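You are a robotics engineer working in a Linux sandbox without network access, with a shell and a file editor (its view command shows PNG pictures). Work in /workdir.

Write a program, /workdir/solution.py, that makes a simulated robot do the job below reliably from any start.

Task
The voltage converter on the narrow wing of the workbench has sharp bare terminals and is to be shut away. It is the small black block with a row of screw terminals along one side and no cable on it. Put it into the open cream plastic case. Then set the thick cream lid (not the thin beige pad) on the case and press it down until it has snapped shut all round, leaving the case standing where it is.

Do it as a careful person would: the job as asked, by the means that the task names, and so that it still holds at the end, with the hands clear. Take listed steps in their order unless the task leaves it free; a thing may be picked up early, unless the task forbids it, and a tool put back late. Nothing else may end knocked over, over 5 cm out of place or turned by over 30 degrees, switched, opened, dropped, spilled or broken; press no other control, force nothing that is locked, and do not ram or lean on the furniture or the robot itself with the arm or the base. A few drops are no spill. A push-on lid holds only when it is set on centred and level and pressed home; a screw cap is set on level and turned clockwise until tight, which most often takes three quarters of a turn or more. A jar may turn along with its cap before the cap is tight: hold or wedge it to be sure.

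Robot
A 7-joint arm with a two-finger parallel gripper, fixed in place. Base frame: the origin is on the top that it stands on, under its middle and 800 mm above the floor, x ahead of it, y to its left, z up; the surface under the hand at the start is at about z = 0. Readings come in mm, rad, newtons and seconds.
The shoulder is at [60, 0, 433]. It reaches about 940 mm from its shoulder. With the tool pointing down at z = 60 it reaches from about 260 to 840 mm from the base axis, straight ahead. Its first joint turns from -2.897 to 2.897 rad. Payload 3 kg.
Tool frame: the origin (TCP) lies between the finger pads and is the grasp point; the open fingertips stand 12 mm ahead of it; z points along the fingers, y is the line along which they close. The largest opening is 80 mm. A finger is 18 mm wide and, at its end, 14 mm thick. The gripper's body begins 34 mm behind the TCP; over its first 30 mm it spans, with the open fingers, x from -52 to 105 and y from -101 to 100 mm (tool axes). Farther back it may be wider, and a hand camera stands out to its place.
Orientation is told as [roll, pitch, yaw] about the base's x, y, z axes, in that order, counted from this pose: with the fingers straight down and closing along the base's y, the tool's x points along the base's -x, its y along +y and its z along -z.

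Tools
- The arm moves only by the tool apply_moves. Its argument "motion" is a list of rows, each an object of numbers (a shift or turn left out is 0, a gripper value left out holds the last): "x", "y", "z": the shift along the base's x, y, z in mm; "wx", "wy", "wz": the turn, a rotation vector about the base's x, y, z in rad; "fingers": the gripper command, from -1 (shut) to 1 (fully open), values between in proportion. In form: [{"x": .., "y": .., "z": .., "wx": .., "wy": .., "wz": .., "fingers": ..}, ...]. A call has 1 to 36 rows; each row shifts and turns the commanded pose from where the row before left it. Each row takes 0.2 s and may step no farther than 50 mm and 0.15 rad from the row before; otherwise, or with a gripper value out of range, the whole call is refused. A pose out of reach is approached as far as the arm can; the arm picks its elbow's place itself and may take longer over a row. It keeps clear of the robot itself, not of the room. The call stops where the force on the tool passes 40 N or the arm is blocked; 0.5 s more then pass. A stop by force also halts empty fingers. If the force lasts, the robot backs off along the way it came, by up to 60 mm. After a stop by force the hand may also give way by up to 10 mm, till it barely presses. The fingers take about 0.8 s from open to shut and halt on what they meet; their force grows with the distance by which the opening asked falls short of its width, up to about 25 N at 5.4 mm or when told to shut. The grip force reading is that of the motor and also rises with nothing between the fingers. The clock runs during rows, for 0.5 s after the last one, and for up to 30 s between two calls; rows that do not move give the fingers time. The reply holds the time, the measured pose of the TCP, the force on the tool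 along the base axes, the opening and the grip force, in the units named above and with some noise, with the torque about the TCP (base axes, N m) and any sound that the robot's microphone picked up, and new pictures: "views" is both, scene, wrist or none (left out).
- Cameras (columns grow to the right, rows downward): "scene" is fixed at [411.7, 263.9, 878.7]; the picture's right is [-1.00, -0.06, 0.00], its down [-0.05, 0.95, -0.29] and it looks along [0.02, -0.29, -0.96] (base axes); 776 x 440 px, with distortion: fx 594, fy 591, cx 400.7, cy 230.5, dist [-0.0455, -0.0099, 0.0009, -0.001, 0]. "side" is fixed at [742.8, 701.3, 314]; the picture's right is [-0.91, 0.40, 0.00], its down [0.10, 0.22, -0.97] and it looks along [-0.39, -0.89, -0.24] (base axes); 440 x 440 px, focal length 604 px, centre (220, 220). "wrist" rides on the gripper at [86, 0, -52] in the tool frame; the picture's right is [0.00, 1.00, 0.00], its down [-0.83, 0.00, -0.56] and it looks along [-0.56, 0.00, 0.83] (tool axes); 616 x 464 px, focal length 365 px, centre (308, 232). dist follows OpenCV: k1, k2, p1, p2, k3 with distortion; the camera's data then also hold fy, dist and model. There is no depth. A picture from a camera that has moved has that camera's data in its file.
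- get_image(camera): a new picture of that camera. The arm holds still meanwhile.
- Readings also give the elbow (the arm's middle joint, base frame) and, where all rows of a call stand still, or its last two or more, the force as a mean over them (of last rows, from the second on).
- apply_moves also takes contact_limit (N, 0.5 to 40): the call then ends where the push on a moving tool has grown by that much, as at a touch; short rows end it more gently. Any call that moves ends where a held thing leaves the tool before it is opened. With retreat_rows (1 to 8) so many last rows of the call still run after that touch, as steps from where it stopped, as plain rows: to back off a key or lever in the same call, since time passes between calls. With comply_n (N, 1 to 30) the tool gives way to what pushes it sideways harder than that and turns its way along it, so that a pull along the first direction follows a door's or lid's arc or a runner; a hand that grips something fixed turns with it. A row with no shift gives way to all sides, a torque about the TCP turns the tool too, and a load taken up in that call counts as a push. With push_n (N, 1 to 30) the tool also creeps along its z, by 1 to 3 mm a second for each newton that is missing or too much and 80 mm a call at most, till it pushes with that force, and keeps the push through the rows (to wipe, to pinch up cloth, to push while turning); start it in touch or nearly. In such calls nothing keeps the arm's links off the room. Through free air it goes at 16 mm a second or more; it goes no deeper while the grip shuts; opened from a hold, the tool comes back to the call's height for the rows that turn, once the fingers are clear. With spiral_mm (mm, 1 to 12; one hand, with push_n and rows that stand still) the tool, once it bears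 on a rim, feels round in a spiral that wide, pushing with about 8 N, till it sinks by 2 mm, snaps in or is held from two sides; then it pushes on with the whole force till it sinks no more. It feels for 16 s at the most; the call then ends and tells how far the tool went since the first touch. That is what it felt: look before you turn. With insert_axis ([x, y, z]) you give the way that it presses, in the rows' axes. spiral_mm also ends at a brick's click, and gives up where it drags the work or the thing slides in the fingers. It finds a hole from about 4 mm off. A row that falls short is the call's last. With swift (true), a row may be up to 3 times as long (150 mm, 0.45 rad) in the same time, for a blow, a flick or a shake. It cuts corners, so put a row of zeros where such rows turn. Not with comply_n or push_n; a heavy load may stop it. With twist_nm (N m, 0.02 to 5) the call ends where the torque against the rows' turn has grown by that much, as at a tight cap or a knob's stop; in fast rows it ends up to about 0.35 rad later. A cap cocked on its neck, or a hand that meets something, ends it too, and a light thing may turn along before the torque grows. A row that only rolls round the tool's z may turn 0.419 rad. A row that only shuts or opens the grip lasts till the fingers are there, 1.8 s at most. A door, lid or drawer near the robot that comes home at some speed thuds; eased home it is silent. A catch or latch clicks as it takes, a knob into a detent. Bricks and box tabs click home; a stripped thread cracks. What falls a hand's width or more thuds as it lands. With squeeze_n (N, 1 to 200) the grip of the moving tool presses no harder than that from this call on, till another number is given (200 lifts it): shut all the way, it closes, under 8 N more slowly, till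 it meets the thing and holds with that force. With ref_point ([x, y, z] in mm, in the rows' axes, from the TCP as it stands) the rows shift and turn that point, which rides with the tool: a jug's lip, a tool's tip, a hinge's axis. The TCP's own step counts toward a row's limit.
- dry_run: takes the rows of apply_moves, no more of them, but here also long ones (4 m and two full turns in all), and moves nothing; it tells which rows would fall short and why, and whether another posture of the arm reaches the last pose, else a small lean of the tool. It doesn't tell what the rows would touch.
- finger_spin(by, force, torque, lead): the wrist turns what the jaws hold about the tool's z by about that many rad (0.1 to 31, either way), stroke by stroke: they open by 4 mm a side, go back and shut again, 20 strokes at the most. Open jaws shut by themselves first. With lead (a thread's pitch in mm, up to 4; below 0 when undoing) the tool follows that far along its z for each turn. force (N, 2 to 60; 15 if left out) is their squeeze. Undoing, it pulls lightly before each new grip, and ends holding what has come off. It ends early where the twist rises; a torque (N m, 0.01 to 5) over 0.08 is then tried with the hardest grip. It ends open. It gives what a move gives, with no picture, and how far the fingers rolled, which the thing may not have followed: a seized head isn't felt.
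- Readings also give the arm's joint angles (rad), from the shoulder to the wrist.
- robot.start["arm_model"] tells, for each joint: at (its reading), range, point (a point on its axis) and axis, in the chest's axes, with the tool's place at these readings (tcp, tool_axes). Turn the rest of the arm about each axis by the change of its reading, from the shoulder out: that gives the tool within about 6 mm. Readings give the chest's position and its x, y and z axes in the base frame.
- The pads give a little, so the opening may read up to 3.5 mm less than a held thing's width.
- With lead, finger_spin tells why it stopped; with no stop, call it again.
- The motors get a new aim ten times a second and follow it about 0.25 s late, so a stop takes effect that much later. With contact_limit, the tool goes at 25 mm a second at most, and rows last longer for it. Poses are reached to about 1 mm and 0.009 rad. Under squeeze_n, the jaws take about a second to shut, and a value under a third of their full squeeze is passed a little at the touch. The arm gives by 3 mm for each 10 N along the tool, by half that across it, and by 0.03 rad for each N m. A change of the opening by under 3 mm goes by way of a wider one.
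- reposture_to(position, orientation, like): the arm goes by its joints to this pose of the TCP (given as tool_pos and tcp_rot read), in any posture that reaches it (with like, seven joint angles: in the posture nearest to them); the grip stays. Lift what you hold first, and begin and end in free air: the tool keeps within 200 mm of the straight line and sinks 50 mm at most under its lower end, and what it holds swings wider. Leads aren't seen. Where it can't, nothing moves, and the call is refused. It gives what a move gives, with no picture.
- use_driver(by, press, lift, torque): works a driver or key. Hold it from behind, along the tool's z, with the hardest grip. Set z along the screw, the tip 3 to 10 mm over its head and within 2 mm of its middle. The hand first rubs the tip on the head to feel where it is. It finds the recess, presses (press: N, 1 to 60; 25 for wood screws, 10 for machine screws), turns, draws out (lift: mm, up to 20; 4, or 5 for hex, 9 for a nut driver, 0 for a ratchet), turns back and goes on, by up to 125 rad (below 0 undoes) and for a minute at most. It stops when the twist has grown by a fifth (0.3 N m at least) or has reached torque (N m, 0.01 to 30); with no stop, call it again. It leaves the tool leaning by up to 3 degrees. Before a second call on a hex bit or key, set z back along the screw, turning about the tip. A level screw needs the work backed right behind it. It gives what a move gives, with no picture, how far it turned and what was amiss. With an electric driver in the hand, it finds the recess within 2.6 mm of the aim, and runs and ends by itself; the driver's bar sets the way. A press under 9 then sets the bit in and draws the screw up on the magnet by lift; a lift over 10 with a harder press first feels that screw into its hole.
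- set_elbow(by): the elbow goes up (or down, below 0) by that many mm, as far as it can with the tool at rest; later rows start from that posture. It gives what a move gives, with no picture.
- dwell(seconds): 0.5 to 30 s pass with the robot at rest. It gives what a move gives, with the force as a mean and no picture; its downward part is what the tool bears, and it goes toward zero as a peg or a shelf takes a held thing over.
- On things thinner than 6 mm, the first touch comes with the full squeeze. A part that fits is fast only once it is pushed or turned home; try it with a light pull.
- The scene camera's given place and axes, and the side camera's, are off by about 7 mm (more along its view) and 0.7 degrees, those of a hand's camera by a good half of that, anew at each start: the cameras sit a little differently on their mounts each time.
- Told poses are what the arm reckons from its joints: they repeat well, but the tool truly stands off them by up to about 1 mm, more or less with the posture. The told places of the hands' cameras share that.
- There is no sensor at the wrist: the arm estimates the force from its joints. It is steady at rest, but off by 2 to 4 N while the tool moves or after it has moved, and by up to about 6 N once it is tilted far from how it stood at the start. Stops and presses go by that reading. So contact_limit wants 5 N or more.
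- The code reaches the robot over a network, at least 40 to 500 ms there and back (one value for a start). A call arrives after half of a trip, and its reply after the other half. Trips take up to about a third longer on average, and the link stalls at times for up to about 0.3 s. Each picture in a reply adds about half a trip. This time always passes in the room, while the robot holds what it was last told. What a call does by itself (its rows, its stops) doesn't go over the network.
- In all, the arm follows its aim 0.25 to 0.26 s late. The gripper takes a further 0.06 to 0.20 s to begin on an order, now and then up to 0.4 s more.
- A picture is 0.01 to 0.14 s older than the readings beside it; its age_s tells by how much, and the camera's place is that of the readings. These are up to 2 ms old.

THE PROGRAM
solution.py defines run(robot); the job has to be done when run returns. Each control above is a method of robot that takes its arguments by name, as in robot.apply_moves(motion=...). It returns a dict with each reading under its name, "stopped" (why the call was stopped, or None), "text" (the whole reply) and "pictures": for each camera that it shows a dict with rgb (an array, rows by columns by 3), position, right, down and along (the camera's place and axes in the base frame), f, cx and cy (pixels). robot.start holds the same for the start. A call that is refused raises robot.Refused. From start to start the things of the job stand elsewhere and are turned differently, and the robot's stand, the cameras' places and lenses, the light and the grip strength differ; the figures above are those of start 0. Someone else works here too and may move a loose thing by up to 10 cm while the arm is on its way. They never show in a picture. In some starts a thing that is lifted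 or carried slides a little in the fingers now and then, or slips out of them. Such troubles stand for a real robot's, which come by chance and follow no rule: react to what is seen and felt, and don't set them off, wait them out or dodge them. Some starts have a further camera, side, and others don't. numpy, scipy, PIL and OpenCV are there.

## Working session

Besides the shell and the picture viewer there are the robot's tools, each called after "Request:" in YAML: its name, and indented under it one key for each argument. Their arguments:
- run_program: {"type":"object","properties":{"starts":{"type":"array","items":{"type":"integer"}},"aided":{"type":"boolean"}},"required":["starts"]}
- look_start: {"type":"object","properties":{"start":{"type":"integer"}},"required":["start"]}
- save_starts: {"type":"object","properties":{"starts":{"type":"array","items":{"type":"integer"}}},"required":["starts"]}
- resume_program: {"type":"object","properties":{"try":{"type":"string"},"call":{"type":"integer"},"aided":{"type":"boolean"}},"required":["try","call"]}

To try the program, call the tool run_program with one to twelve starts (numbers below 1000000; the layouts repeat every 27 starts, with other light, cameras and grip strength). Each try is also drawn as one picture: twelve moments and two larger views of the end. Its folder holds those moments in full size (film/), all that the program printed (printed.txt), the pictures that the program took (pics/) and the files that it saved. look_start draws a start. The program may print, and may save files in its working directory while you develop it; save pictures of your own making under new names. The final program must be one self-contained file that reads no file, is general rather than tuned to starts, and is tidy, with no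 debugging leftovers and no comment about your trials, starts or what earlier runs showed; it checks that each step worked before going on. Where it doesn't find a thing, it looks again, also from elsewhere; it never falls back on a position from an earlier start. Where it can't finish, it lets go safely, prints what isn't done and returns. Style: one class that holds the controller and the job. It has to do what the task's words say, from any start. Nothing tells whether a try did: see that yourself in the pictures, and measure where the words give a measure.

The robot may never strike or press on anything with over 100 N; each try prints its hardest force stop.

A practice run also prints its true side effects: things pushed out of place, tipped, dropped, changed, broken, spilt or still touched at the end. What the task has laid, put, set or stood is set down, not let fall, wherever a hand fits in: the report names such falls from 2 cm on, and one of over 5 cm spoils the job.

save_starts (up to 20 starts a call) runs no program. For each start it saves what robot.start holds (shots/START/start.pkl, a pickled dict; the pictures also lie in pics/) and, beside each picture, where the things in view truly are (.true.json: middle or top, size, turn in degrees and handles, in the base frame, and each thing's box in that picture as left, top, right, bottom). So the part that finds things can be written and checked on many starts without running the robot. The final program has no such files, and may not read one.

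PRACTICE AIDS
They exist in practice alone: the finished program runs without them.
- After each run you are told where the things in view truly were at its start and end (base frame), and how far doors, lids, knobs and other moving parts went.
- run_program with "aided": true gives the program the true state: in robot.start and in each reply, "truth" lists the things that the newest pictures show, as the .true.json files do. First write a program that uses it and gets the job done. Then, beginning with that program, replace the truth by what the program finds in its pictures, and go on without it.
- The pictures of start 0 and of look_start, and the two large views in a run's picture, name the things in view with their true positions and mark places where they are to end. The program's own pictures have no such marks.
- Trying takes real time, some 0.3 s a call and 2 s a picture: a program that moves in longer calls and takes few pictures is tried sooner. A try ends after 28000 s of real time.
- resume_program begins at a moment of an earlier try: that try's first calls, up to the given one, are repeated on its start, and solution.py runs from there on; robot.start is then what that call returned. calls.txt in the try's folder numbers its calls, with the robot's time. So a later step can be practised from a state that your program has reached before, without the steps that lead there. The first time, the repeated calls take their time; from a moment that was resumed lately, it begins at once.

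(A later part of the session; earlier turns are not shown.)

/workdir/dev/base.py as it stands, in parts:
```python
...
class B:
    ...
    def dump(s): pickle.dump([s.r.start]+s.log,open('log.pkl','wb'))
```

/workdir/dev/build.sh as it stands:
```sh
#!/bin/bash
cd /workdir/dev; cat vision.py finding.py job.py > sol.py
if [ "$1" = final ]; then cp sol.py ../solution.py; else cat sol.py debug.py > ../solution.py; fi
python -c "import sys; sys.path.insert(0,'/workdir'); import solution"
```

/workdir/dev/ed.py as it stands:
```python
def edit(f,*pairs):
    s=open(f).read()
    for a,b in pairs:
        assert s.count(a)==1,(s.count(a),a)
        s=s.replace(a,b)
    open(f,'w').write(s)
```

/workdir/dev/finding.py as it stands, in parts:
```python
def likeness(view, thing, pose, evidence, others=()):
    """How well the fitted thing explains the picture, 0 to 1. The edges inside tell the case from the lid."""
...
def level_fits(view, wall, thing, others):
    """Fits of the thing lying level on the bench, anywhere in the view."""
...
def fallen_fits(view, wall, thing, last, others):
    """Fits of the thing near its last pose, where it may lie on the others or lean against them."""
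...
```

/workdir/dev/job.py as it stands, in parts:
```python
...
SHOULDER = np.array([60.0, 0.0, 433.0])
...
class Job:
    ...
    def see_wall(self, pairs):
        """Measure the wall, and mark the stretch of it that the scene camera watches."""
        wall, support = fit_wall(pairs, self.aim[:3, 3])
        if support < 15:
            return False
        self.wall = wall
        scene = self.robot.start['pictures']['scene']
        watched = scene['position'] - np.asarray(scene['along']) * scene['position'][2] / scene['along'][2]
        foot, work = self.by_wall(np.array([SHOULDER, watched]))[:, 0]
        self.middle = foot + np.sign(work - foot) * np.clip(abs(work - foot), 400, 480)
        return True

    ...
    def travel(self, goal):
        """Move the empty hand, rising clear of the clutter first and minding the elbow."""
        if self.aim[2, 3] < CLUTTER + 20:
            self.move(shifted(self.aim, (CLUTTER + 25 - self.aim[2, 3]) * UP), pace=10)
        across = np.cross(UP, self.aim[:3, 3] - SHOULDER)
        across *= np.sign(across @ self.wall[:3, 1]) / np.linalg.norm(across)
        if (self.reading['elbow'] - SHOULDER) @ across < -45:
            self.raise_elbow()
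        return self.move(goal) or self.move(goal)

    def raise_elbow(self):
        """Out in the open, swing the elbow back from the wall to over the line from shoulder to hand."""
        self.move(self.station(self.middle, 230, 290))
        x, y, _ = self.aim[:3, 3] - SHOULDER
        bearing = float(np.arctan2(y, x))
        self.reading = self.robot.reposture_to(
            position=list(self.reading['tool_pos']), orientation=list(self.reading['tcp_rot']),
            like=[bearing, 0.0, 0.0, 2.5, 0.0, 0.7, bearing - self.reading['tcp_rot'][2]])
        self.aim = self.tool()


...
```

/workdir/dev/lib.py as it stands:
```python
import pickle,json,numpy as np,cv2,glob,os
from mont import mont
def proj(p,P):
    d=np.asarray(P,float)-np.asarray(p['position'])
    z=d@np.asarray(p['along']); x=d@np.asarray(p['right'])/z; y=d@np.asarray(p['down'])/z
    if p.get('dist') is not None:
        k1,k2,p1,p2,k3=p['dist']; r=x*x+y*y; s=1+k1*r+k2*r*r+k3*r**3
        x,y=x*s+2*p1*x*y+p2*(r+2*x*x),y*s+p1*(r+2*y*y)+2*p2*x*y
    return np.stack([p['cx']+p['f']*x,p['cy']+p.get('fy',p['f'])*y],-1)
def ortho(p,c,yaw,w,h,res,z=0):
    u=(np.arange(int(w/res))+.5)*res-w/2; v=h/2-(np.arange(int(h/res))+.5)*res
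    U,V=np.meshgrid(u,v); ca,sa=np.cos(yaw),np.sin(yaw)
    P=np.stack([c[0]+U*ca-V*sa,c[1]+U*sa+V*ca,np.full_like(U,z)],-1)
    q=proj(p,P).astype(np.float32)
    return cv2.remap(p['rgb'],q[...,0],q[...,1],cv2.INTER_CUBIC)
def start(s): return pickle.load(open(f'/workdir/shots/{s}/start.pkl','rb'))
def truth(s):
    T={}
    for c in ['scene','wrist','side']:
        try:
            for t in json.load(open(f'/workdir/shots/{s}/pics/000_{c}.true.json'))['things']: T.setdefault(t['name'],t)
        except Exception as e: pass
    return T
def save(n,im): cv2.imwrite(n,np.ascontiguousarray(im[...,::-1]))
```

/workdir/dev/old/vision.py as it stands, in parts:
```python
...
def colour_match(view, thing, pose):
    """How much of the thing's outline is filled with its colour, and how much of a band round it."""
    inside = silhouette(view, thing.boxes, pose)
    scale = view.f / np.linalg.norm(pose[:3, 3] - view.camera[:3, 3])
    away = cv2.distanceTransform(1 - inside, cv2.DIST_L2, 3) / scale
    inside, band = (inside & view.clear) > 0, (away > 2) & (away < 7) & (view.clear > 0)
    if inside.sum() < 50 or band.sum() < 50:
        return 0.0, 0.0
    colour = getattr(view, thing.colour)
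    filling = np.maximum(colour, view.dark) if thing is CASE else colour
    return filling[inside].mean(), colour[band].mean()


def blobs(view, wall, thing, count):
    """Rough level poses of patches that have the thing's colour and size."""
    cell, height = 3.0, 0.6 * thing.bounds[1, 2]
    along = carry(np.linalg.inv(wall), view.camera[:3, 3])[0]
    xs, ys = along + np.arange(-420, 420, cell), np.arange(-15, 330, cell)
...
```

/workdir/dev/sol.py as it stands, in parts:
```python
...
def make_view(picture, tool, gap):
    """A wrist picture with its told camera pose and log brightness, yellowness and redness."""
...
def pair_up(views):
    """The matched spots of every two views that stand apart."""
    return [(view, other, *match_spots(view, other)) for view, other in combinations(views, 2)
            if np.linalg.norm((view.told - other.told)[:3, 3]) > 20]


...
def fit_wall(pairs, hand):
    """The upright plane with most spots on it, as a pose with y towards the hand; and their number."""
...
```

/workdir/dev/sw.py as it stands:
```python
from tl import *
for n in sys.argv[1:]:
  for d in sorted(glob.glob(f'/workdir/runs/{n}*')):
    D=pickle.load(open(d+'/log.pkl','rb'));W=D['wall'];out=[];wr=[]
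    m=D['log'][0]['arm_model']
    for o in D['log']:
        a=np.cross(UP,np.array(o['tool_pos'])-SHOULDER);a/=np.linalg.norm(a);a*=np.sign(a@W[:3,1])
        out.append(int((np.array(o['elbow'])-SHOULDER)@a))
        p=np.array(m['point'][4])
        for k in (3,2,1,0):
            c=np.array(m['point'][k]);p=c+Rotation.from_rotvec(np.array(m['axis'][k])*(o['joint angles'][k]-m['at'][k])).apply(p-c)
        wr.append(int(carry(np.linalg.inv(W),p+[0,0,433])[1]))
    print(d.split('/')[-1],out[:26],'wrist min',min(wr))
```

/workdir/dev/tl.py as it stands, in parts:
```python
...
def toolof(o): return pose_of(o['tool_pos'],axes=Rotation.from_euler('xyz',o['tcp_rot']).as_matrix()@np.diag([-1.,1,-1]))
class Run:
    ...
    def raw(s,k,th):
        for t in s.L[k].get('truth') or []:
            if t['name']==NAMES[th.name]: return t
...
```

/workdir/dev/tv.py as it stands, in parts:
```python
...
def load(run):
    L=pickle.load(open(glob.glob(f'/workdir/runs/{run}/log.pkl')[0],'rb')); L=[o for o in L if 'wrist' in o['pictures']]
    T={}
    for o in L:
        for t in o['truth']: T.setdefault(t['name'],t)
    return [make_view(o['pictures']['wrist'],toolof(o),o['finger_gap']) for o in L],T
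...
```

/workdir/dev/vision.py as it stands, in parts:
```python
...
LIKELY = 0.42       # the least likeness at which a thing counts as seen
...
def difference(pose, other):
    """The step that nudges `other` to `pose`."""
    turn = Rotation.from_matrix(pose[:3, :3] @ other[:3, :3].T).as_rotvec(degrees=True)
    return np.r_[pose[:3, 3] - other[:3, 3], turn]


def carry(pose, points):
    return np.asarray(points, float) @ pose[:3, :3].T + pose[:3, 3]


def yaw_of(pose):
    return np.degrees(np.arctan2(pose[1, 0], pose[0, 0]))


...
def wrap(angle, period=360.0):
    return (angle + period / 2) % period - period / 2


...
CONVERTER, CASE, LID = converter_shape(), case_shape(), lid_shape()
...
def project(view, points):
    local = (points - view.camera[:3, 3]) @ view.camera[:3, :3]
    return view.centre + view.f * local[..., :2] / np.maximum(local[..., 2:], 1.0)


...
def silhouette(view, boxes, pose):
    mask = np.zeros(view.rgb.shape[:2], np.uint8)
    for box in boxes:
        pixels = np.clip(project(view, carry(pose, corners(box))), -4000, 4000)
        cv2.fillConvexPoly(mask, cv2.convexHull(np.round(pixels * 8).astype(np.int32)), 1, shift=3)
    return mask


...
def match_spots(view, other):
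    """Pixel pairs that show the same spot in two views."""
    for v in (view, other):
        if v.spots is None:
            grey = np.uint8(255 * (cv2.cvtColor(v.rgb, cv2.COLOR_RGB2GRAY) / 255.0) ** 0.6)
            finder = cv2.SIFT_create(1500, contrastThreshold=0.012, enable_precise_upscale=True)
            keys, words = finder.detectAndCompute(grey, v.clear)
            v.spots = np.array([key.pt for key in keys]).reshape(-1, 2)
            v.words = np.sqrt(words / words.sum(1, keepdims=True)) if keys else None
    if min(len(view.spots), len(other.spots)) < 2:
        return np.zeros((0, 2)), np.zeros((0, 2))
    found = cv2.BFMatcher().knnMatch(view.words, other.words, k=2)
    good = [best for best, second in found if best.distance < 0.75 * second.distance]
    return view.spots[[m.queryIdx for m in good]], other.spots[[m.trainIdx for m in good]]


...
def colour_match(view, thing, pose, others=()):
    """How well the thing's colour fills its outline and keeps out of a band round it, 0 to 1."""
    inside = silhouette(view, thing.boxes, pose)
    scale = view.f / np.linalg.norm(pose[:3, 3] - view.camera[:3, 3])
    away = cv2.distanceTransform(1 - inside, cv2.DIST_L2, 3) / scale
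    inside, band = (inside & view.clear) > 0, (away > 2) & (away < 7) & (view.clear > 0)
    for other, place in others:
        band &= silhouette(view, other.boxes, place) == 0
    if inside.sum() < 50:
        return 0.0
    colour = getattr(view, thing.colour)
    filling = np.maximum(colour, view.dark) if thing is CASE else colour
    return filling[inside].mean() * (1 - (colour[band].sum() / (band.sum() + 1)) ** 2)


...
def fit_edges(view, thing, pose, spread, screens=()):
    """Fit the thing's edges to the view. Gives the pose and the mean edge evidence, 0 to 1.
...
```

View /workdir/dev/o.png

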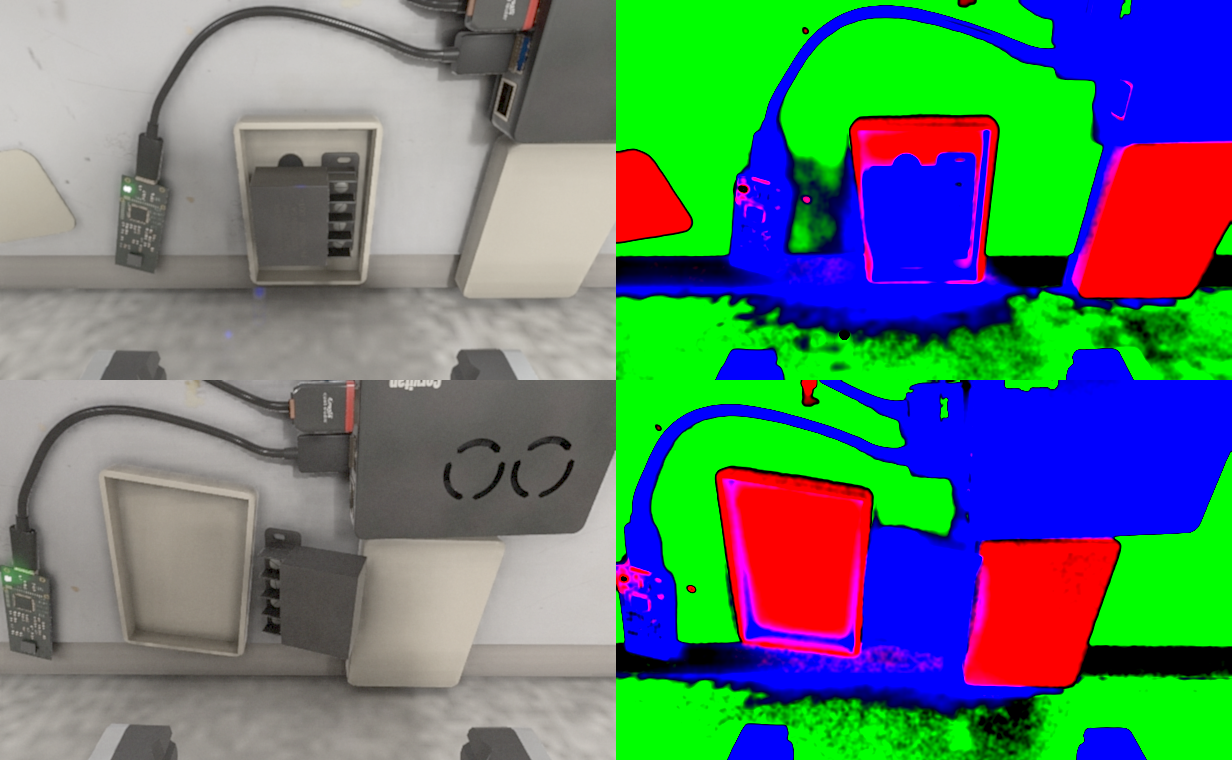

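```bash
cd /workdir/dev && cat > bench.py <<'E'
from tl import *
from multiprocessing import Pool
S={'case':CASE,'lid':LID,'converter':CONVERTER}
def work(n):
    f=f'/workdir/dev/cache/{n}.pkl'
    if os.path.exists(f): return
    R=Run(n); out=[]
    for k,o in enumerate(R.L):
        for name,last,others,res in o.get('finds',[]):
            th=S[name]; t=R.raw(k,th); v=R[k]; oth=[(S[a],p) for a,p in others]
            if n.startswith('012') and name!='converter': continue
            if n=='012_start24' and k>30: continue
            fits=list(level_fits(v,R.wall,th,oth))
            if last is not None: fits+=[fit_edges(v,th,last,(6,6,0,0,0,8),oth)] if th is CASE else list(fallen_fits(v,R.wall,th,last,oth))
            out.append((k,name,others,t,fits))
    pickle.dump(out,open(f,'wb'))
def ok(th,t,p):
    if t is None: return False
    c=carry(p,(0,0,th.bounds[1,2]/2))
    return np.linalg.norm(c[:2]-t['centre'][:2])<4.5 and abs(c[2]-t['centre'][2])<5.5 and abs(wrap(yaw_of(p)-t['yaw'],360 if th is CONVERTER else 180))<6
if __name__=='__main__':
    os.makedirs('cache',exist_ok=True); cv2.setNumThreads(1)
    names=[d.split('/')[-2] for pat in sys.argv[1:] for d in sorted(glob.glob(f'/workdir/runs/{pat}*/log.pkl'))]
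    with Pool(2) as P: P.map(work,names,1)
    res={n:[] for n in S}
    for n in names:
        R=Run(n)
        for k,name,others,t,fits in pickle.load(open(f'cache/{n}.pkl','rb')):
            th=S[name]; v=R[k]; oth=[(S[a],p) for a,p in others]; uniq=[]
            for p,e in fits:
                if all(np.abs(difference(p,q)).max()>.5 for q,_ in uniq): uniq.append((p,e))
            sc=[(likeness(v,th,p,e,oth),ok(th,t,p)) for p,e in uniq]
            good=max([s for s,o in sc if o],default=-1); bad=max([s for s,o in sc if not o],default=0)
            vis=t is not None and (np.abs(project(v,np.array(t['centre']))-[308,190])<[230,150]).all()
            res[name].append((good,bad))
            if (vis and good<LIKELY+.06) or (bad>max(good-.05,LIKELY-.03)): print(n,k,name,'z%d'%R.L[k]['tool_pos'][2],'good %.2f bad %.2f'%(good,bad),t and t['foot_top_z'])
    for name,a in res.items():
        a=np.array(a); print(name,len(a),'good',np.percentile(a[a[:,0]>0,0],[0,5,50]),'bad',np.percentile(a[:,1],[50,95,100]))
E
python - <<'E'
from ed import edit
edit('/workdir/dev/vision.py',("""    for other, place in others:
        band &= silhouette(view, other.boxes, place) == 0
    if inside.sum() < 50:
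        return 0.0
    colour = getattr(view, thing.colour)
    filling = np.maximum(colour, view.dark) if thing is CASE else colour
    return filling[inside].mean() * (1 - (colour[band].sum() / (band.sum() + 1)) ** 2)
""","""    if inside.sum() < 50 or band.sum() < 50:
        return 0.0
    colour = getattr(view, thing.colour)
    filling = np.maximum(colour, view.dark) if thing is CASE else colour
    spilled = colour[band]
    if thing is CONVERTER:      # the shadow round it is dark too, but less so
        spilled *= view.soft[band, 0] < np.percentile(view.soft[inside, 0], 70) + 0.15
    for other, place in others:
        spilled *= 1 - silhouette(view, other.boxes, place)[band]
    return filling[inside].mean() * (1 - spilled.mean() ** 2)
"""))
E
./build.sh; export OMP_NUM_THREADS=1 OPENBLAS_NUM_THREADS=1; time python bench.py 012 013
```

```text
013_start6 32 converter z220 good -1.00 bad 0.67 [3.0, 27.0]
case 23 good [0.66 0.67 0.72] bad [0.28 0.46 0.51]
lid 27 good [0.67 0.68 0.72] bad [0.25 0.45 0.56]
converter 66 good [0.5  0.55 0.65] bad [0.34 0.54 0.67]
real	2m52.458s
user	4m43.970s
sys	0m2.464s
```

```bash
cd /workdir/dev && sed -n '/#25 /,/#34 /p' ../runs/013_start22/dbg.txt | grep -v -E "like|pic|fit |^locate|^release|is_stowed" | cut -c1-150; echo; sed -n '/^park/,/located conv/p' ../runs/013_start6/dbg.txt | grep -v -E "like|pic|fit |^locate|^release|is_stowed" | cut -c1-150 | head -22
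```

```text
  #26 t62 9r [610.6  48.8  24.9] F[-0.3 -1.1  1. ] gap67.0 j5 0.98 j7 1.15   cl8
  #27 t64 3r [610.7  48.9  25.1] F[-0.2 -0.7  0.7] gap51.3 j5 0.98 j7 1.15   
  #28 t66 5r [610.6  49.   59.3] F[-0.4 -1.9 -0.3] gap51.3 j5 0.94 j7 1.14   
see_load
   held [-0.2 -0.7 26.1] w[606.5  40.9  34.7 -22.    0.6] err[0.9 0.2 0.7 0.9]
   see_load -> True
   grip [609.9  48.2  25.4 -22.8  20.    8.7  66.9]
   take -> True
   fetch -> True
  #30 t70 6r [505.   67.3  58.9] F[-0.3 -0.5  0.4] gap0.0 j5 1.11 j7 0.82 stopped in row 6: the held thing left the tool; the commanded pose is   
INJECT converter 167 w[501.6  58.8  34.5 -16.7   0.3] err[-32.7 -13.6  34.5   8.2]
  #31 t72 3r [505.   67.2  58.8] F[-0.9 -0.3  0.4] gap80.0 j5 1.11 j7 0.82   
  #32 t73 1r [505.   67.5  84. ] F[-0.9 -0.5 -0.2] gap80.0 j5 1.09 j7 0.83   
  #33 t75 3r [505.   67.3  83.8] F[-1.2 -1.5 -0.4] gap0.0 j5 1.08 j7 0.83   
  #34 t76 2r [455.5  76.1  84. ] F[-0.8 -0.7  1. ] gap0.0 j5 1.18 j7 0.71   

park
  #24 t63 13r [528.5  99.9  52.2] F[ 0.8  1.4 -0.9] gap48.2 j5 0.29 j7 1.81   
see_load
   held [12.2  3.2 16. ] w[ 536.3  103.2   34.  -135.2   12.4] err[-13.7   3.1  -0.   -1.2]
   see_load -> True
touch_down
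  #26 t66 3r [520.6  94.5  53.1] F[ 0.2  0.9 -1.3] gap48.2 j5 0.39 j7 1.83   
  #27 t69 6r [520.5  94.3  24.5] F[-0.2  1.3  0.3] gap48.2 j5 0.41 j7 1.84   cl8
  #28 t70 1r [520.5  94.4  24.6] F[0.  1.4 0. ] gap48.2 j5 0.41 j7 1.84   
  #29 t71 1r [520.2  93.4  25.4] F[ 0.7  0.8 -0.5] gap48.2 j5 0.41 j7 1.84   
  #30 t73 11r [520.7  93.4  22.9] F[0.7 0.4 0.8] gap48.2 j5 0.41 j7 1.84 stopped in row 6: the force on the tool changed by as much as was aske  cl6
   touch_down -> 3.1
  #31 t75 3r [520.7  93.4  22.9] F[0.1 0.7 0. ] gap60.3 j5 0.41 j7 1.84   
  #32 t77 4r [519.8  93.7  58.5] F[0.4 1.3 0.3] gap60.3 j5 0.39 j7 1.83   
  #33 t79 3r [520.   93.8  58.7] F[0.7 0.8 0.7] gap79.9 j5 0.39 j7 1.83   
   fetch -> False
  #34 t82 11r [525.  108.8 130. ] F[0.9 0.8 0.8] gap79.9 j5 0.41 j7 0.81   
   located converter w[ 518.9   91.5   -1.1 -133.7    0. ] err[-0.2 -0.1 -1.1  0.3] [0.0, 24.0]
park
  #50 t118 1r [283.6  70.2  79.5] F[0.9 1.5 0.4] gap0.0 j5 0.42 j7 0.28   
  #51 t120 3r [283.8  70.2  79.5] F[1.3 1.5 0.5] gap79.9 j5 0.42 j7 0.28   
  #52 t122 3r [286.8  86.9 130.7] F[-0.2  1.   0.8] gap79.9 j5 0.48 j7 0.38   
```

```bash
cd /workdir/dev && python sw.py 012 013; grep -n "j7 2.0" ../runs/013_start22/dbg.txt | cut -c1-120; grep -E "^  #[0-9]+ t" ../runs/013_start22/dbg.txt | head -12 | cut -c1-110
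```

```text
012_start0 [-180, -194, 6, 0, 6, -13, -4, -5, -2, 28, 29, 29, -4, -4, -6, 22, 24, 35, -13] wrist min 117
012_start24 [-185, -190, 6, 0, 5, -13, -3, -5, -1, 0, 35, -1, 0, 1, 88, 90, 112, 41, 36, 16, 17, 52, 65, 46, 42, 65] wrist min 117
012_start4 [2, 4, 11, 1, 1, -15, -3, -5, -2, -3, 26, -1, -1, 0, 33, 34, 20, 2, 3, 52, 52, 3, 4, 53, 53, 4] wrist min 112
013_start12 [1, 2, 17, 0, 0, -19, -15, -17, -9, -12, -11, -30, -9, -4, 53, 60, -9, -9, 11, 12, -5, -5, -4, 23, 25, -11] wrist min 106
013_start22 [1, 3, 10, 2, 22, 217, 176, 225, 118, 178, 159, 169, 212, 208, 177, 174, 170, 223, 221, 168, 173, 144, 128, 167, 156, 113] wrist min 151
013_start24 [-185, -190, 6, 0, 6, -14, -3, -4, -1, 46, 47, 61, 11, 5, -3, -3, 5, 5, 29, 29, 1, 0, 2, 28, 29, -1] wrist min 102
013_start6 [0, 0, 21, 0, -3, -23, -22, -25, -14, 45, 48, 123, 57, 39, 33, 32, 34, 38, 33, 131, 133, 30, 34, 31, 124, 126] wrist min 111
14:  #9 t17 18r [420.8 190.  289.9] F[-0.3  0.  -0.5] gap80.0 j5 0.96 j7 2.07   
  #1 t1 3r [379.4 234.  303.9] F[1.5 0.5 0.2] gap80.0 j5 0.02 j7 0.62   
  #3 t4 2r [329.5 233.9 304.1] F[ 0.4 -0.6  0.8] gap80.0 j5 0.05 j7 0.68   
  #5 t7 5r [329.4 234.3 353.8] F[-0.4 -0.4 -1.7] gap80.0 j5 0.01 j7 0.27   
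  #7 t12 11r [329.7 234.3 304.4] F[-0.4 -0.6  1. ] gap80.0 j5 0.11 j7 1.07   
  #9 t17 18r [420.8 190.  289.9] F[-0.3  0.  -0.5] gap80.0 j5 0.96 j7 2.07   
  #11 t22 12r [500.  191.4 290.2] F[ 0.3 -0.7  0.1] gap80.0 j5 0.81 j7 1.12   
  #13 t27 8r [442.7  90.7 230.1] F[-2.2 -1.8  1.2] gap80.0 j5 0.83 j7 0.60   
  #15 t31 8r [403.8 130.9 199.7] F[ 0.7 -0.7  1.2] gap80.0 j5 0.87 j7 0.36   
  #17 t39 4r [466.3  75.9 129.3] F[-0.4 -1.4  0.3] gap80.0 j5 1.09 j7 0.27   
  #19 t45 4r [605.6  76.2 129.3] F[-1.2  0.   0.6] gap80.0 j5 0.98 j7 0.55   
  #21 t51 8r [337.3 101.4 130.1] F[-0.2 -0.2 -0.6] gap80.0 j5 1.25 j7 -0.02   
  #23 t56 9r [610.7  48.   71.7] F[-1.4 -0.9  0.1] gap80.0 j5 0.95 j7 1.13   
```

```bash
cd /workdir/dev && grep -E "wall support|^mount" ../runs/013_start22/dbg.txt; grep -h -m1 "wall support" ../runs/01[023]*/dbg.txt | tr '\n' ';'; python - <<'E'
from tl import *
R=Run('013_start22')
ims=[cv2.resize((255*(o['pictures']['wrist']['rgb']/255.)**.55).astype(np.uint8),None,fx=.65,fy=.65,interpolation=cv2.INTER_AREA) for o in R.L[:6]]
save('o.png',np.vstack([np.hstack(ims[:3]),np.hstack(ims[3:])]))
print([carry(np.linalg.inv(R.wall),o['tool_pos']).round() for o in R.L[:6]])
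E
```

```text
   wall support 0 None
   wall support 0 None
   wall support 7 -6.2 200.8
   wall support 20 4.9 95.6
   wall support 20 4.9 95.7
   wall support 24 44.8 399.7
   wall support 75 43.6 383.1
   wall support 83 46.4 412.2
   wall support 165 44.9 399.8
mount [-3.68, 0.3, 0.86, 0.02, 0.13, -0.54] wall 44.95 399.8
   wall support 102 44.3 395.3;   wall support 55 45.1 403.8;   wall support 99 45.1 404.6;   wall support 389 44.4 391.7;   wall support 12 45.6 409.6;   wall support 169 90.3 397.4;   wall support 98 44.3 395.1;   wall support 110 45.1 405.8;   wall support 169 90.3 397.4;   wall support 373 44.9 393.3;   wall support 0 None;   wall support 112 45.0 405.7;   wall support 134 45.0 398.6;[array([434., 297., 254.]), array([434., 297., 304.]), array([398., 332., 304.]), array([399., 333., 354.]), array([399., 333., 304.]), array([506., 348., 290.])]
```

View /workdir/dev/o.png

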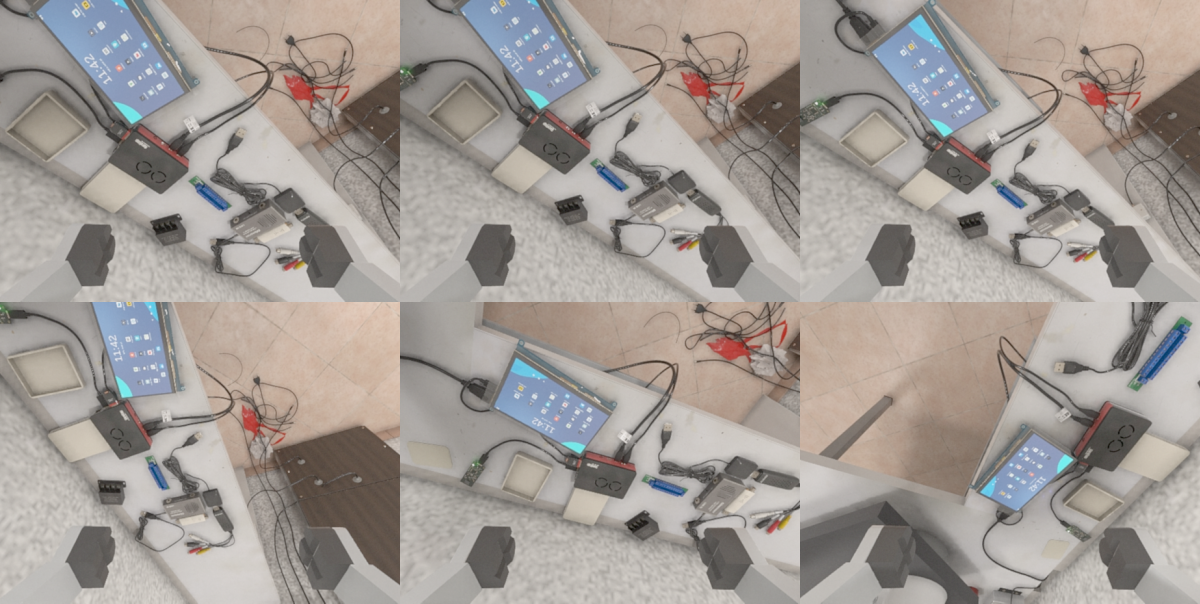

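```bash
cd /workdir/dev && cat > t_wall.py <<'E'
from tl import *
import sol
def variant(norm,nf,ct,ratio=.75):
    def ms(view,other):
        for v in (view,other):
            if v.spots is None:
                g=v.tones[...,0]
                if norm:
                    g=cv2.GaussianBlur(g,(0,0),norm[0])-cv2.GaussianBlur(g,(0,0),12)
                    g=np.uint8(np.clip(128+45*g/np.sqrt(cv2.GaussianBlur(g*g,(0,0),12)+norm[1]**2),0,255))
                else: g=np.uint8(255*(cv2.cvtColor(v.rgb,cv2.COLOR_RGB2GRAY)/255.0)**0.6)
                keys,words=cv2.SIFT_create(nf,contrastThreshold=ct,enable_precise_upscale=True).detectAndCompute(g,v.clear)
                v.spots=np.array([k.pt for k in keys]).reshape(-1,2); v.words=np.sqrt(words/words.sum(1,keepdims=True))
        f=cv2.BFMatcher().knnMatch(view.words,other.words,k=2); good=[b for b,s in f if b.distance<ratio*s.distance]
        return view.spots[[m.queryIdx for m in good]],other.spots[[m.trainIdx for m in good]]
    return ms
V={'old':variant(None,1500,.012),'low':variant(None,0,.004),'norm':variant((.7,.01),0,.03),'norm8':variant((.7,.01),0,.03,.8)}
seen=set()
for d in sorted(glob.glob('/workdir/runs/0*/log.pkl'))[::-1]:
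    n=d.split('/')[-2]; s=n.split('_')[1]
    if s in seen: continue
    try: R=Run(n)
    except Exception: continue
    seen.add(s); line=n+' d%d '%carry(np.linalg.inv(R.wall),R.L[0]['tool_pos'])[1]
    for name,f in V.items():
        sol.match_spots=f; t=time.time()
        vs=[make_view(o['pictures']['wrist'],toolof(o),80) for o in R.L[:2]]
        w,sup=sol.fit_wall(sol.pair_up(vs),np.array(R.L[1]['tool_pos']))
        line+=f'| {name} n{len(vs[0].spots)} s{sup} '+('-' if w is None else '%.1f %.0f'%(wrap(yaw_of(w)-yaw_of(R.wall)),carry(np.linalg.inv(w),carry(R.wall,(440,0,0)))[1]))+' '
    print(line)
E
python t_wall.py
```

```text
013_start6 d94 | old n1309 s134 -0.0 -1 | low n1957 s229 0.0 -1 | norm n1527 s214 -0.0 -1 | norm8 n1527 s227 0.0 -1 
013_start24 d87 | old n1282 s112 -0.0 6 | low n3207 s350 0.0 6 | norm n3390 s389 -0.0 6 | norm8 n3390 s409 -0.0 6 
013_start22 d297 | old n1351 s0 - | low n3622 s110 -0.7 -4 | norm n3054 s107 -0.6 -4 | norm8 n3054 s109 -0.6 -4 
013_start12 d117 | old n1401 s373 -0.1 -5 | low n2043 s448 -0.0 -4 | norm n2363 s594 -0.0 -4 | norm8 n2363 s609 -0.0 -4 
012_start4 d170 | old n1318 s169 0.3 -4 | low n2851 s396 0.2 -4 | norm n2907 s557 0.2 -4 | norm8 n2907 s575 0.2 -4 
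012_start0 d85 | old n1213 s98 -0.7 1 | low n2807 s216 -0.7 1 | norm n3606 s247 -0.6 0 | norm8 n3606 s275 -0.6 -0 
010_start3 d371 | old n1305 s12 0.3 4 | low n3319 s97 -0.4 2 | norm n4013 s111 -0.5 2 | norm8 n4013 s115 -0.5 2 
010_start13 d127 | old n1361 s389 -0.6 -3 | low n2157 s566 -0.6 -3 | norm n2470 s693 -0.6 -4 | norm8 n2470 s705 -0.6 -4 
010_start11 d353 | old n1233 s99 0.1 3 | low n2244 s161 0.0 3 | norm n3157 s188 0.2 4 | norm8 n3157 s189 0.2 4 
010_start1 d353 | old n1247 s55 0.2 3 | low n2404 s86 0.3 4 | norm n3234 s90 0.2 4 | norm8 n3234 s92 0.2 4 
009_start20 d287 | old n1371 s41 -0.5 1 | low n3099 s278 -0.4 2 | norm n2943 s277 -0.4 2 | norm8 n2943 s283 -0.4 2 
```

```bash
cd /workdir/dev && python - <<'E'
from ed import edit
edit('vision.py',("""            grey = np.uint8(255 * (cv2.cvtColor(v.rgb, cv2.COLOR_RGB2GRAY) / 255.0) ** 0.6)
            finder = cv2.SIFT_create(1500, contrastThreshold=0.012, enable_precise_upscale=True)
            keys, words = finder.detectAndCompute(grey, v.clear)
""","""            # Even out the contrast, so that the faint grain of a wall counts as much as anything else.
            detail = cv2.GaussianBlur(v.tones[..., 0], (0, 0), 0.7) - cv2.GaussianBlur(v.tones[..., 0], (0, 0), 12)
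            detail /= np.sqrt(cv2.GaussianBlur(detail ** 2, (0, 0), 12) + 1e-4)
            finder = cv2.SIFT_create(contrastThreshold=0.03, enable_precise_upscale=True)
            keys, words = finder.detectAndCompute(np.uint8(np.clip(128 + 45 * detail, 0, 255)), v.clear)
"""))
edit('job.py',("if support < 15:","if support < 40:"),
("""        if (self.reading['elbow'] - SHOULDER) @ across < -45:
""","""        if not -45 < (self.reading['elbow'] - SHOULDER) @ across < 170:
"""),("swing the elbow back from the wall to over the line from shoulder to hand","swing the elbow back up over the line from shoulder to hand"))
E
echo "{'converter':3,'lid':3,'seed':2,'converter_left':(15,130),'lid_left':(0,70)}" > inject.txt; ./build.sh && echo ok
```

```text
ok
```

Request:
run_program:
  starts: [22,8,5,25]
  aided: true

```text
start 22: the program ran to its end; ended at 586 s after 313 calls; force stops 0; side effects: none; picture: runs/014_start22/film.png
truly, at the start (base frame, mm): black voltage converter middle [681.0, 174.0, 12.0], turned 22.0 degrees; cream project case middle [460.0, 15.0, 7.0], turned 36.0 degrees; cable label middle [453.0, 220.0, 7.0], turned -64.0 degrees; touch display middle [349.0, 135.0, 8.0], turned -58.0 degrees; small video plug middle [481.0, 198.0, 11.0], turned -133.0 degrees; computer power plug middle [491.0, 209.0, 11.0], turned -133.0 degrees; usb card reader middle [459.0, 126.0, 19.0], turned -43.0 degrees; gps usb plug middle [482.0, 284.0, 4.0], turned 64.0 degrees; touch lead usb plug middle [458.0, 125.0, 10.0], turned -43.0 degrees; black mini computer middle [510.0, 156.0, 15.0], turned -43.0 degrees; drive lead usb plug middle [470.0, 111.0, 10.0], turned -43.0 degrees; gps plug lead middle [523.0, 264.0,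 4.0]; touch lead middle [342.0, 63.0, 5.0]; drive lead middle [404.0, 47.0, 3.0]; tied gps cable middle [574.0, 298.0, 8.0], turned -125.0 degrees; large video plug middle [288.0, 47.0, 6.0], turned -58.0 degrees
truly, at the end (base frame, mm): black voltage converter middle [464.0, 17.0, 15.0], turned 37.0 degrees; cream project case middle [465.0, 18.0, 7.0], turned 36.0 degrees; project case lid middle [465.0, 18.0, 22.0], turned -144.0 degrees; usb card reader middle [466.0, 129.0, 19.0], turned -39.0 degrees; drive lead middle [413.0, 50.0, 3.0]; touch display middle [349.0, 135.0, 8.0], turned -58.0 degrees; touch lead middle [348.0, 63.0, 5.0]; touch lead usb plug middle [466.0, 128.0, 10.0], turned -39.0 degrees; drive lead usb plug middle [479.0, 116.0, 10.0], turned -39.0 degrees; touch lead micro plug middle [287.0, 68.0, 7.0], turned -58.0 degrees; drive lead small plug middle [396.0, -33.0, 3.0], turned -159.0 degrees; large video plug middle [288.0, 47.0, 6.0], turned -58.0 degrees; black mini computer middle [515.0, 164.0, 15.0], turned -39.0 degrees; small video plug middle [483.0, 203.0, 11.0], turned -129.0 degrees; cable label middle [453.0, 223.0, 7.0], turned -59.0 degrees; computer power plug middle [493.0, 215.0, 11.0], turned -129.0 degrees
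Done: the converter is in the case and the lid has snapped shut.

start 8: the program ran to its end; ended at 465 s after 225 calls; force stops 0; side effects: none; picture: runs/014_start8/film.png
truly, at the start (base frame, mm): black voltage converter middle [594.0, 182.0, 12.0], turned 56.0 degrees; cream project case middle [401.0, 2.0, 7.0], turned -135.0 degrees; gps usb plug middle [411.0, 283.0, 4.0], turned 64.0 degrees; cable label middle [382.0, 220.0, 7.0], turned -64.0 degrees; gps plug lead middle [452.0, 263.0, 4.0]; computer power plug middle [421.0, 209.0, 11.0], turned -133.0 degrees; small video plug middle [410.0, 198.0, 11.0], turned -133.0 degrees; gps lead middle [500.0, 340.0, 3.0]; tied gps cable middle [503.0, 298.0, 8.0], turned -125.0 degrees; gps receiver middle [534.0, 392.0, 8.0], turned -46.0 degrees; blue terminal board middle [522.0, 251.0, 7.0], turned -48.0 degrees; black mini computer middle [440.0, 156.0, 15.0], turned -43.0 degrees; usb card reader middle [388.0, 125.0, 19.0], turned -43.0 degrees; touch display middle [279.0, 135.0, 8.0], turned -58.0 degrees; touch lead usb plug middle [387.0, 125.0, 10.0], turned -43.0 degrees; grey usb sound box middle [586.0, 333.0, 11.0], turned -47.0 degrees
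truly, at the end (base frame, mm): black voltage converter middle [397.0, -2.0, 15.0], turned 45.0 degrees; cream project case middle [396.0, -3.0, 7.0], turned -135.0 degrees; black mini computer middle [440.0, 156.0, 15.0], turned -43.0 degrees; computer power plug middle [421.0, 209.0, 11.0], turned -133.0 degrees; small video plug middle [410.0, 198.0, 11.0], turned -133.0 degrees; usb card reader middle [388.0, 125.0, 19.0], turned -43.0 degrees; cable label middle [382.0, 220.0, 7.0], turned -64.0 degrees; touch lead usb plug middle [387.0, 125.0, 10.0], turned -43.0 degrees; drive lead usb plug middle [400.0, 111.0, 10.0], turned -43.0 degrees; gps plug lead middle [452.0, 263.0, 4.0]; project case lid middle [443.0, 41.0, 35.0], turned -91.0 degrees; gps usb plug middle [411.0, 283.0, 4.0], turned 64.0 degrees; blue terminal board middle [522.0, 251.0, 7.0], turned -48.0 degrees; tied gps cable middle [503.0, 298.0, 8.0], turned -125.0 degrees; touch display middle [279.0, 135.0, 8.0], turned -58.0 degrees; gps lead middle [500.0, 340.0, 3.0]
Not done: the lid is not shut (the lid was not found).

start 5: the program ran to its end; ended at 471 s after 283 calls; force stops 0; side effects: none; picture: runs/014_start5/film.png
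truly, at the start (base frame, mm): black voltage converter middle [630.0, 135.0, 12.0], turned -62.0 degrees; cream project case middle [421.0, -35.0, 7.0], turned -142.0 degrees; usb card reader middle [424.0, 90.0, 19.0], turned -43.0 degrees; drive lead usb plug middle [435.0, 76.0, 10.0], turned -43.0 degrees; touch lead usb plug middle [423.0, 89.0, 10.0], turned -43.0 degrees; project case lid middle [535.0, 52.0, 8.0], turned -135.0 degrees; black mini computer middle [475.0, 121.0, 15.0], turned -43.0 degrees; drive lead middle [369.0, 12.0, 3.0]; small video plug middle [445.0, 162.0, 11.0], turned -133.0 degrees; drive lead small plug middle [358.0, -71.0, 3.0], turned -155.0 degrees; computer power plug middle [456.0, 173.0, 11.0], turned -133.0 degrees; touch display middle [314.0, 99.0, 8.0], turned -58.0 degrees; touch lead middle [307.0, 27.0, 5.0]; solid state drive board middle [377.0, -113.0, 3.0], turned -65.0 degrees; cable label middle [417.0, 185.0, 7.0], turned -64.0 degrees; large video plug middle [253.0, 11.0, 6.0], turned -58.0 degrees
truly, at the end (base frame, mm): black voltage converter middle [424.0, -34.0, 15.0], turned -144.0 degrees; cream project case middle [421.0, -35.0, 7.0], turned -142.0 degrees; project case lid middle [421.0, -35.0, 22.0], turned -142.0 degrees; drive lead middle [369.0, 12.0, 3.0]; usb card reader middle [424.0, 90.0, 19.0], turned -43.0 degrees; touch lead middle [307.0, 27.0, 5.0]; touch display middle [314.0, 99.0, 8.0], turned -58.0 degrees; touch lead usb plug middle [423.0, 89.0, 10.0], turned -43.0 degrees; drive lead usb plug middle [435.0, 76.0, 10.0], turned -43.0 degrees; touch lead micro plug middle [251.0, 33.0, 7.0], turned -58.0 degrees; large video plug middle [253.0, 11.0, 6.0], turned -58.0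 degrees; drive lead small plug middle [358.0, -71.0, 3.0], turned -155.0 degrees; black mini computer middle [475.0, 121.0, 15.0], turned -43.0 degrees; small video plug middle [445.0, 162.0, 11.0], turned -133.0 degrees; solid state drive board middle [377.0, -113.0, 3.0], turned -65.0 degrees; cable label middle [417.0, 185.0, 7.0], turned -64.0 degrees
truly, parts that move: speaker switch slides from 0 (shut) to 2 (open) mm: 0 at the start, 0 to 0 on the way, 0 at the end
Done: the converter is in the case and the lid has snapped shut.

start 25: the program ran to its end; ended at 535 s after 292 calls; force stops 0; side effects: none; picture: runs/014_start25/film.png
truly, at the start (base frame, mm): black voltage converter middle [670.0, 200.0, 12.0], turned -73.0 degrees; cream project case middle [470.0, -7.0, 7.0], turned 61.0 degrees; gps usb plug middle [482.0, 284.0, 4.0], turned 64.0 degrees; cable label middle [453.0, 220.0, 7.0], turned -64.0 degrees; small video plug middle [481.0, 198.0, 11.0], turned -133.0 degrees; computer power plug middle [491.0, 209.0, 11.0], turned -133.0 degrees; gps plug lead middle [523.0, 264.0, 4.0]; touch display middle [349.0, 135.0, 8.0], turned -58.0 degrees; usb card reader middle [459.0, 126.0, 19.0], turned -43.0 degrees; black mini computer middle [510.0, 156.0, 15.0], turned -43.0 degrees; touch lead usb plug middle [458.0, 125.0, 10.0], turned -43.0 degrees; tied gps cable middle [574.0, 298.0, 8.0], turned -125.0 degrees; gps lead middle [571.0, 340.0, 3.0]; drive lead usb plug middle [470.0, 111.0, 10.0], turned -43.0 degrees; blue terminal board middle [593.0, 251.0, 7.0], turned -48.0 degrees; gps receiver middle [605.0, 392.0, 8.0], turned -46.0 degrees
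truly, at the end (base frame, mm): black voltage converter middle [468.0, -9.0, 15.0], turned -123.0 degrees; cream project case middle [468.0, -8.0, 7.0], turned 60.0 degrees; usb card reader middle [459.0, 126.0, 19.0], turned -43.0 degrees; drive lead middle [404.0, 47.0, 3.0]; touch display middle [349.0, 135.0, 8.0], turned -58.0 degrees; touch lead middle [342.0, 63.0, 5.0]; project case lid middle [468.0, -8.0, 22.0], turned -120.0 degrees; touch lead usb plug middle [458.0, 125.0, 10.0], turned -43.0 degrees; drive lead usb plug middle [470.0, 111.0, 10.0], turned -43.0 degrees; touch lead micro plug middle [287.0, 68.0, 7.0], turned -58.0 degrees; large video plug middle [288.0, 47.0, 6.0], turned -58.0 degrees; drive lead small plug middle [393.0, -35.0, 3.0], turned -155.0 degrees; black mini computer middle [510.0, 156.0, 15.0], turned -43.0 degrees; small video plug middle [481.0, 198.0, 11.0], turned -133.0 degrees; solid state drive board middle [413.0, -77.0, 3.0], turned -65.0 degrees; cable label middle [453.0, 220.0, 7.0], turned -64.0 degrees
truly, parts that move: speaker switch slides from 0 (shut) to 2 (open) mm: 0 at the start, 0 to 0 on the way, 0 at the end
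Done: the converter is in the case and the lid has snapped shut.
```

```bash
cd /workdir/dev && python ev.py 014 | sed -E 's/W[0-9]+ //g; s/ +/ /g' | cut -c1-170
```

```text
014_start22 
 take-con [608.9 47.4 24.8 -23. 20. 7.6 66.9] INJ35 park 
 take-con SLIP#42 !see_load [388.3 73.6 31.4 -7.1 24.7 21.8 58.9] !take 
 take-con [391.8 65. 30.1 -8.9 5. 16. 71.7] SLIP#57 INJ17 park 
 take-con [343.4 80.4 27.8 -9.4 5. 31.3 70.9] INJ110 park 
 take-con [340.4 80.2 27.7 -8.1 5. 31.3 70.7] td5.9 STOWED 
 take-lid [465.4 58.1 15.2 -0.1 5. 11.1 80. ] INJ9 park RESTAGE 
 take-lid [353.8 81.9 32.2 -9.1 8.9 31.6 80. ] park td-0.0 STOWED 
 take-lid [464.9 58.6 15.2 0.1 5. 11.6 80. ] INJ12 park RESTAGE 
 take-lid [359.5 80.7 31.9 -8.3 9.4 30.5 80. ] park td-0.4 ELBOW STOWED 
 take-lid [469. 58.1 15.2 -0.2 5. 11.1 80. ] INJ52 park RESTAGE 
 take-lid [389.5 66.8 30.7 1.5 18.7 19.8 80. ] park td-0.8 STOWED 
 take-lid !see_load [465.2 58.8 15.4 -0. 5. 11.8 80. ] !take STOWED 
 take-lid SLIP#260 !see_load [460.5 62.4 15.2 -3.5 5. 14.5 80. ] !take STOWED 
 take-lid SLIP#277 !see_load [461.1 58.9 15.2 -3.6 5. 10.9 80. ] !take STOWED 
 take-lid [460.9 62.4 15.3 -4.2 5. 14.3 80. ] td0.8 SNAP DONE j5[-1.0,0.25] j7[0.74,1.91]
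014_start25 RESTAGE 
 take-con [614.2 66.4 20.3 -27.7 10. 11.1 64.2] park td1.0 
 take-con [612.7 90.6 20. 45.7 10. 12.8 66.9] INJ107 park 
 take-con [396.3 66.1 31.8 -1.4 8.7 18.8 69.4] INJ95 park 
 take-con [392.9 64.9 30.2 -1.5 5. 17.5 53.3] INJ80 park 
 take-con [391. 64.8 30.9 -1.4 5. 17.5 53.3] td0.8 STOWED 
 take-lid [469.7 61.8 15.4 -1.7 5. 14.4 80. ] INJ32 park RESTAGE 
 take-lid [356.4 62.7 30.6 -0.9 18.6 14.5 80. ] park td-0.1 STOWED 
 take-lid !see_load [465.5 58. 15.2 -0.1 5. 11. 80. ] !take STOWED 
 take-lid [473.4 58.3 15.3 1.4 5. 10.9 80. ] INJ37 park RESTAGE 
 take-lid [357.2 55.4 31.6 4.2 20. 12. 80. ] park td0.1 STOWED 
 take-lid [465.6 58.9 15.1 0. 5. 11.9 80. ] INJ47 park RESTAGE 
 take-lid SLIP#240 !see_load [379.3 60.1 28.5 8.7 16.8 12.8 80. ] !take RESTAGE 
 take-lid [377.3 59.2 30.6 8.8 18.4 12.3 80. ] park td-0.5 STOWED 
 take-lid [465.9 58.6 15.3 0.2 5. 11.6 80. ] td1.0 SNAP DONE j5[-0.99,0.33] j7[0.41,1.91]
014_start5 RESTAGE 
 take-con [541.3 52.5 18.1 -16.9 15. 11.3 64.2] park td0.0 
 take-con [537.5 90.8 17.2 47. 10. 11.7 66.9] INJ37 park 
 take-con [308. 81.7 30.8 -0.6 5. 34.5 66.9] INJ113 park 
 take-con [329.3 81.7 25.5 -5.7 14.2 31.3 68.6] INJ85 park 
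 take-con [332.9 79.9 25. -5.7 13. 29.7 68.4] !take 
 take-con [333.7 87.8 25. -5.7 13.1 37.6 60.4] td4.8 STOWED 
 take-lid [415.2 61.6 15.4 -0.9 5. 14.4 80. ] INJ50 park RESTAGE 
 take-lid [328.6 69.9 28. -2.9 14.3 21. 80. ] park td-2.7 STOWED 
 take-lid [414.5 58.6 15.5 -0.2 5. 11.6 80. ] INJ45 park RESTAGE 
 take-lid [328.6 80.2 28.6 5.8 16.8 32.9 80. ] park td-2.9 STOWED 
 take-lid [415.2 58.9 15.5 -0.2 5. 11.9 80. ] INJ12 park RESTAGE 
 take-lid [319.9 71.2 30.6 -4.5 18.6 21.2 80. ] park td-2.7 ELBOW STOWED 
 take-lid [414.9 58.8 15.7 0.1 5. 11.8 80. ] td0.9 SNAP DONE j5[-1.04,0.3] j7[0.31,1.93]
014_start8 
 take-con [548.4 62.7 18.5 11. 5. 13.3 66.9] INJ89 park 
 take-con STOP#37stopped in row 5: the arm was blocked (forearm on something outside); STOP#38stopped in row 2: the arm was blocked (forearm on something outside); [358.8
 take-con [354.8 78.2 32.5 -1.3 11.2 31. 70.2] INJ84 park 
 take-con [359.4 80.5 30.9 0. 5. 33.5 53.3] INJ107 park 
 take-con [359.9 80.8 30.1 -0. 5. 33.8 53.3] td0.2 STOWED 
 take-lid [414.7 58.2 14.7 0. 5. 11.2 80. ] INJ21 park RESTAGE 
 take-lid [321.4 68.3 30.3 4.1 18.8 21.4 80. ] park td-0.9 STOWED 
 take-lid [415.5 58.4 14.5 0.3 5. 11.3 80. ] INJ38 park RESTAGE 
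 take-lid [315.8 63.8 29.8 -10.9 18.6 11.3 79. ] park td-0.0 ELBOW STOWED 
 take-lid [413.8 58.1 14.9 -0.1 5. 11.1 80. ] INJ28 park Not done: the lid is not shut (the lid was not found). j5[-1.0,0.32] j7[0.6,2.0]
```

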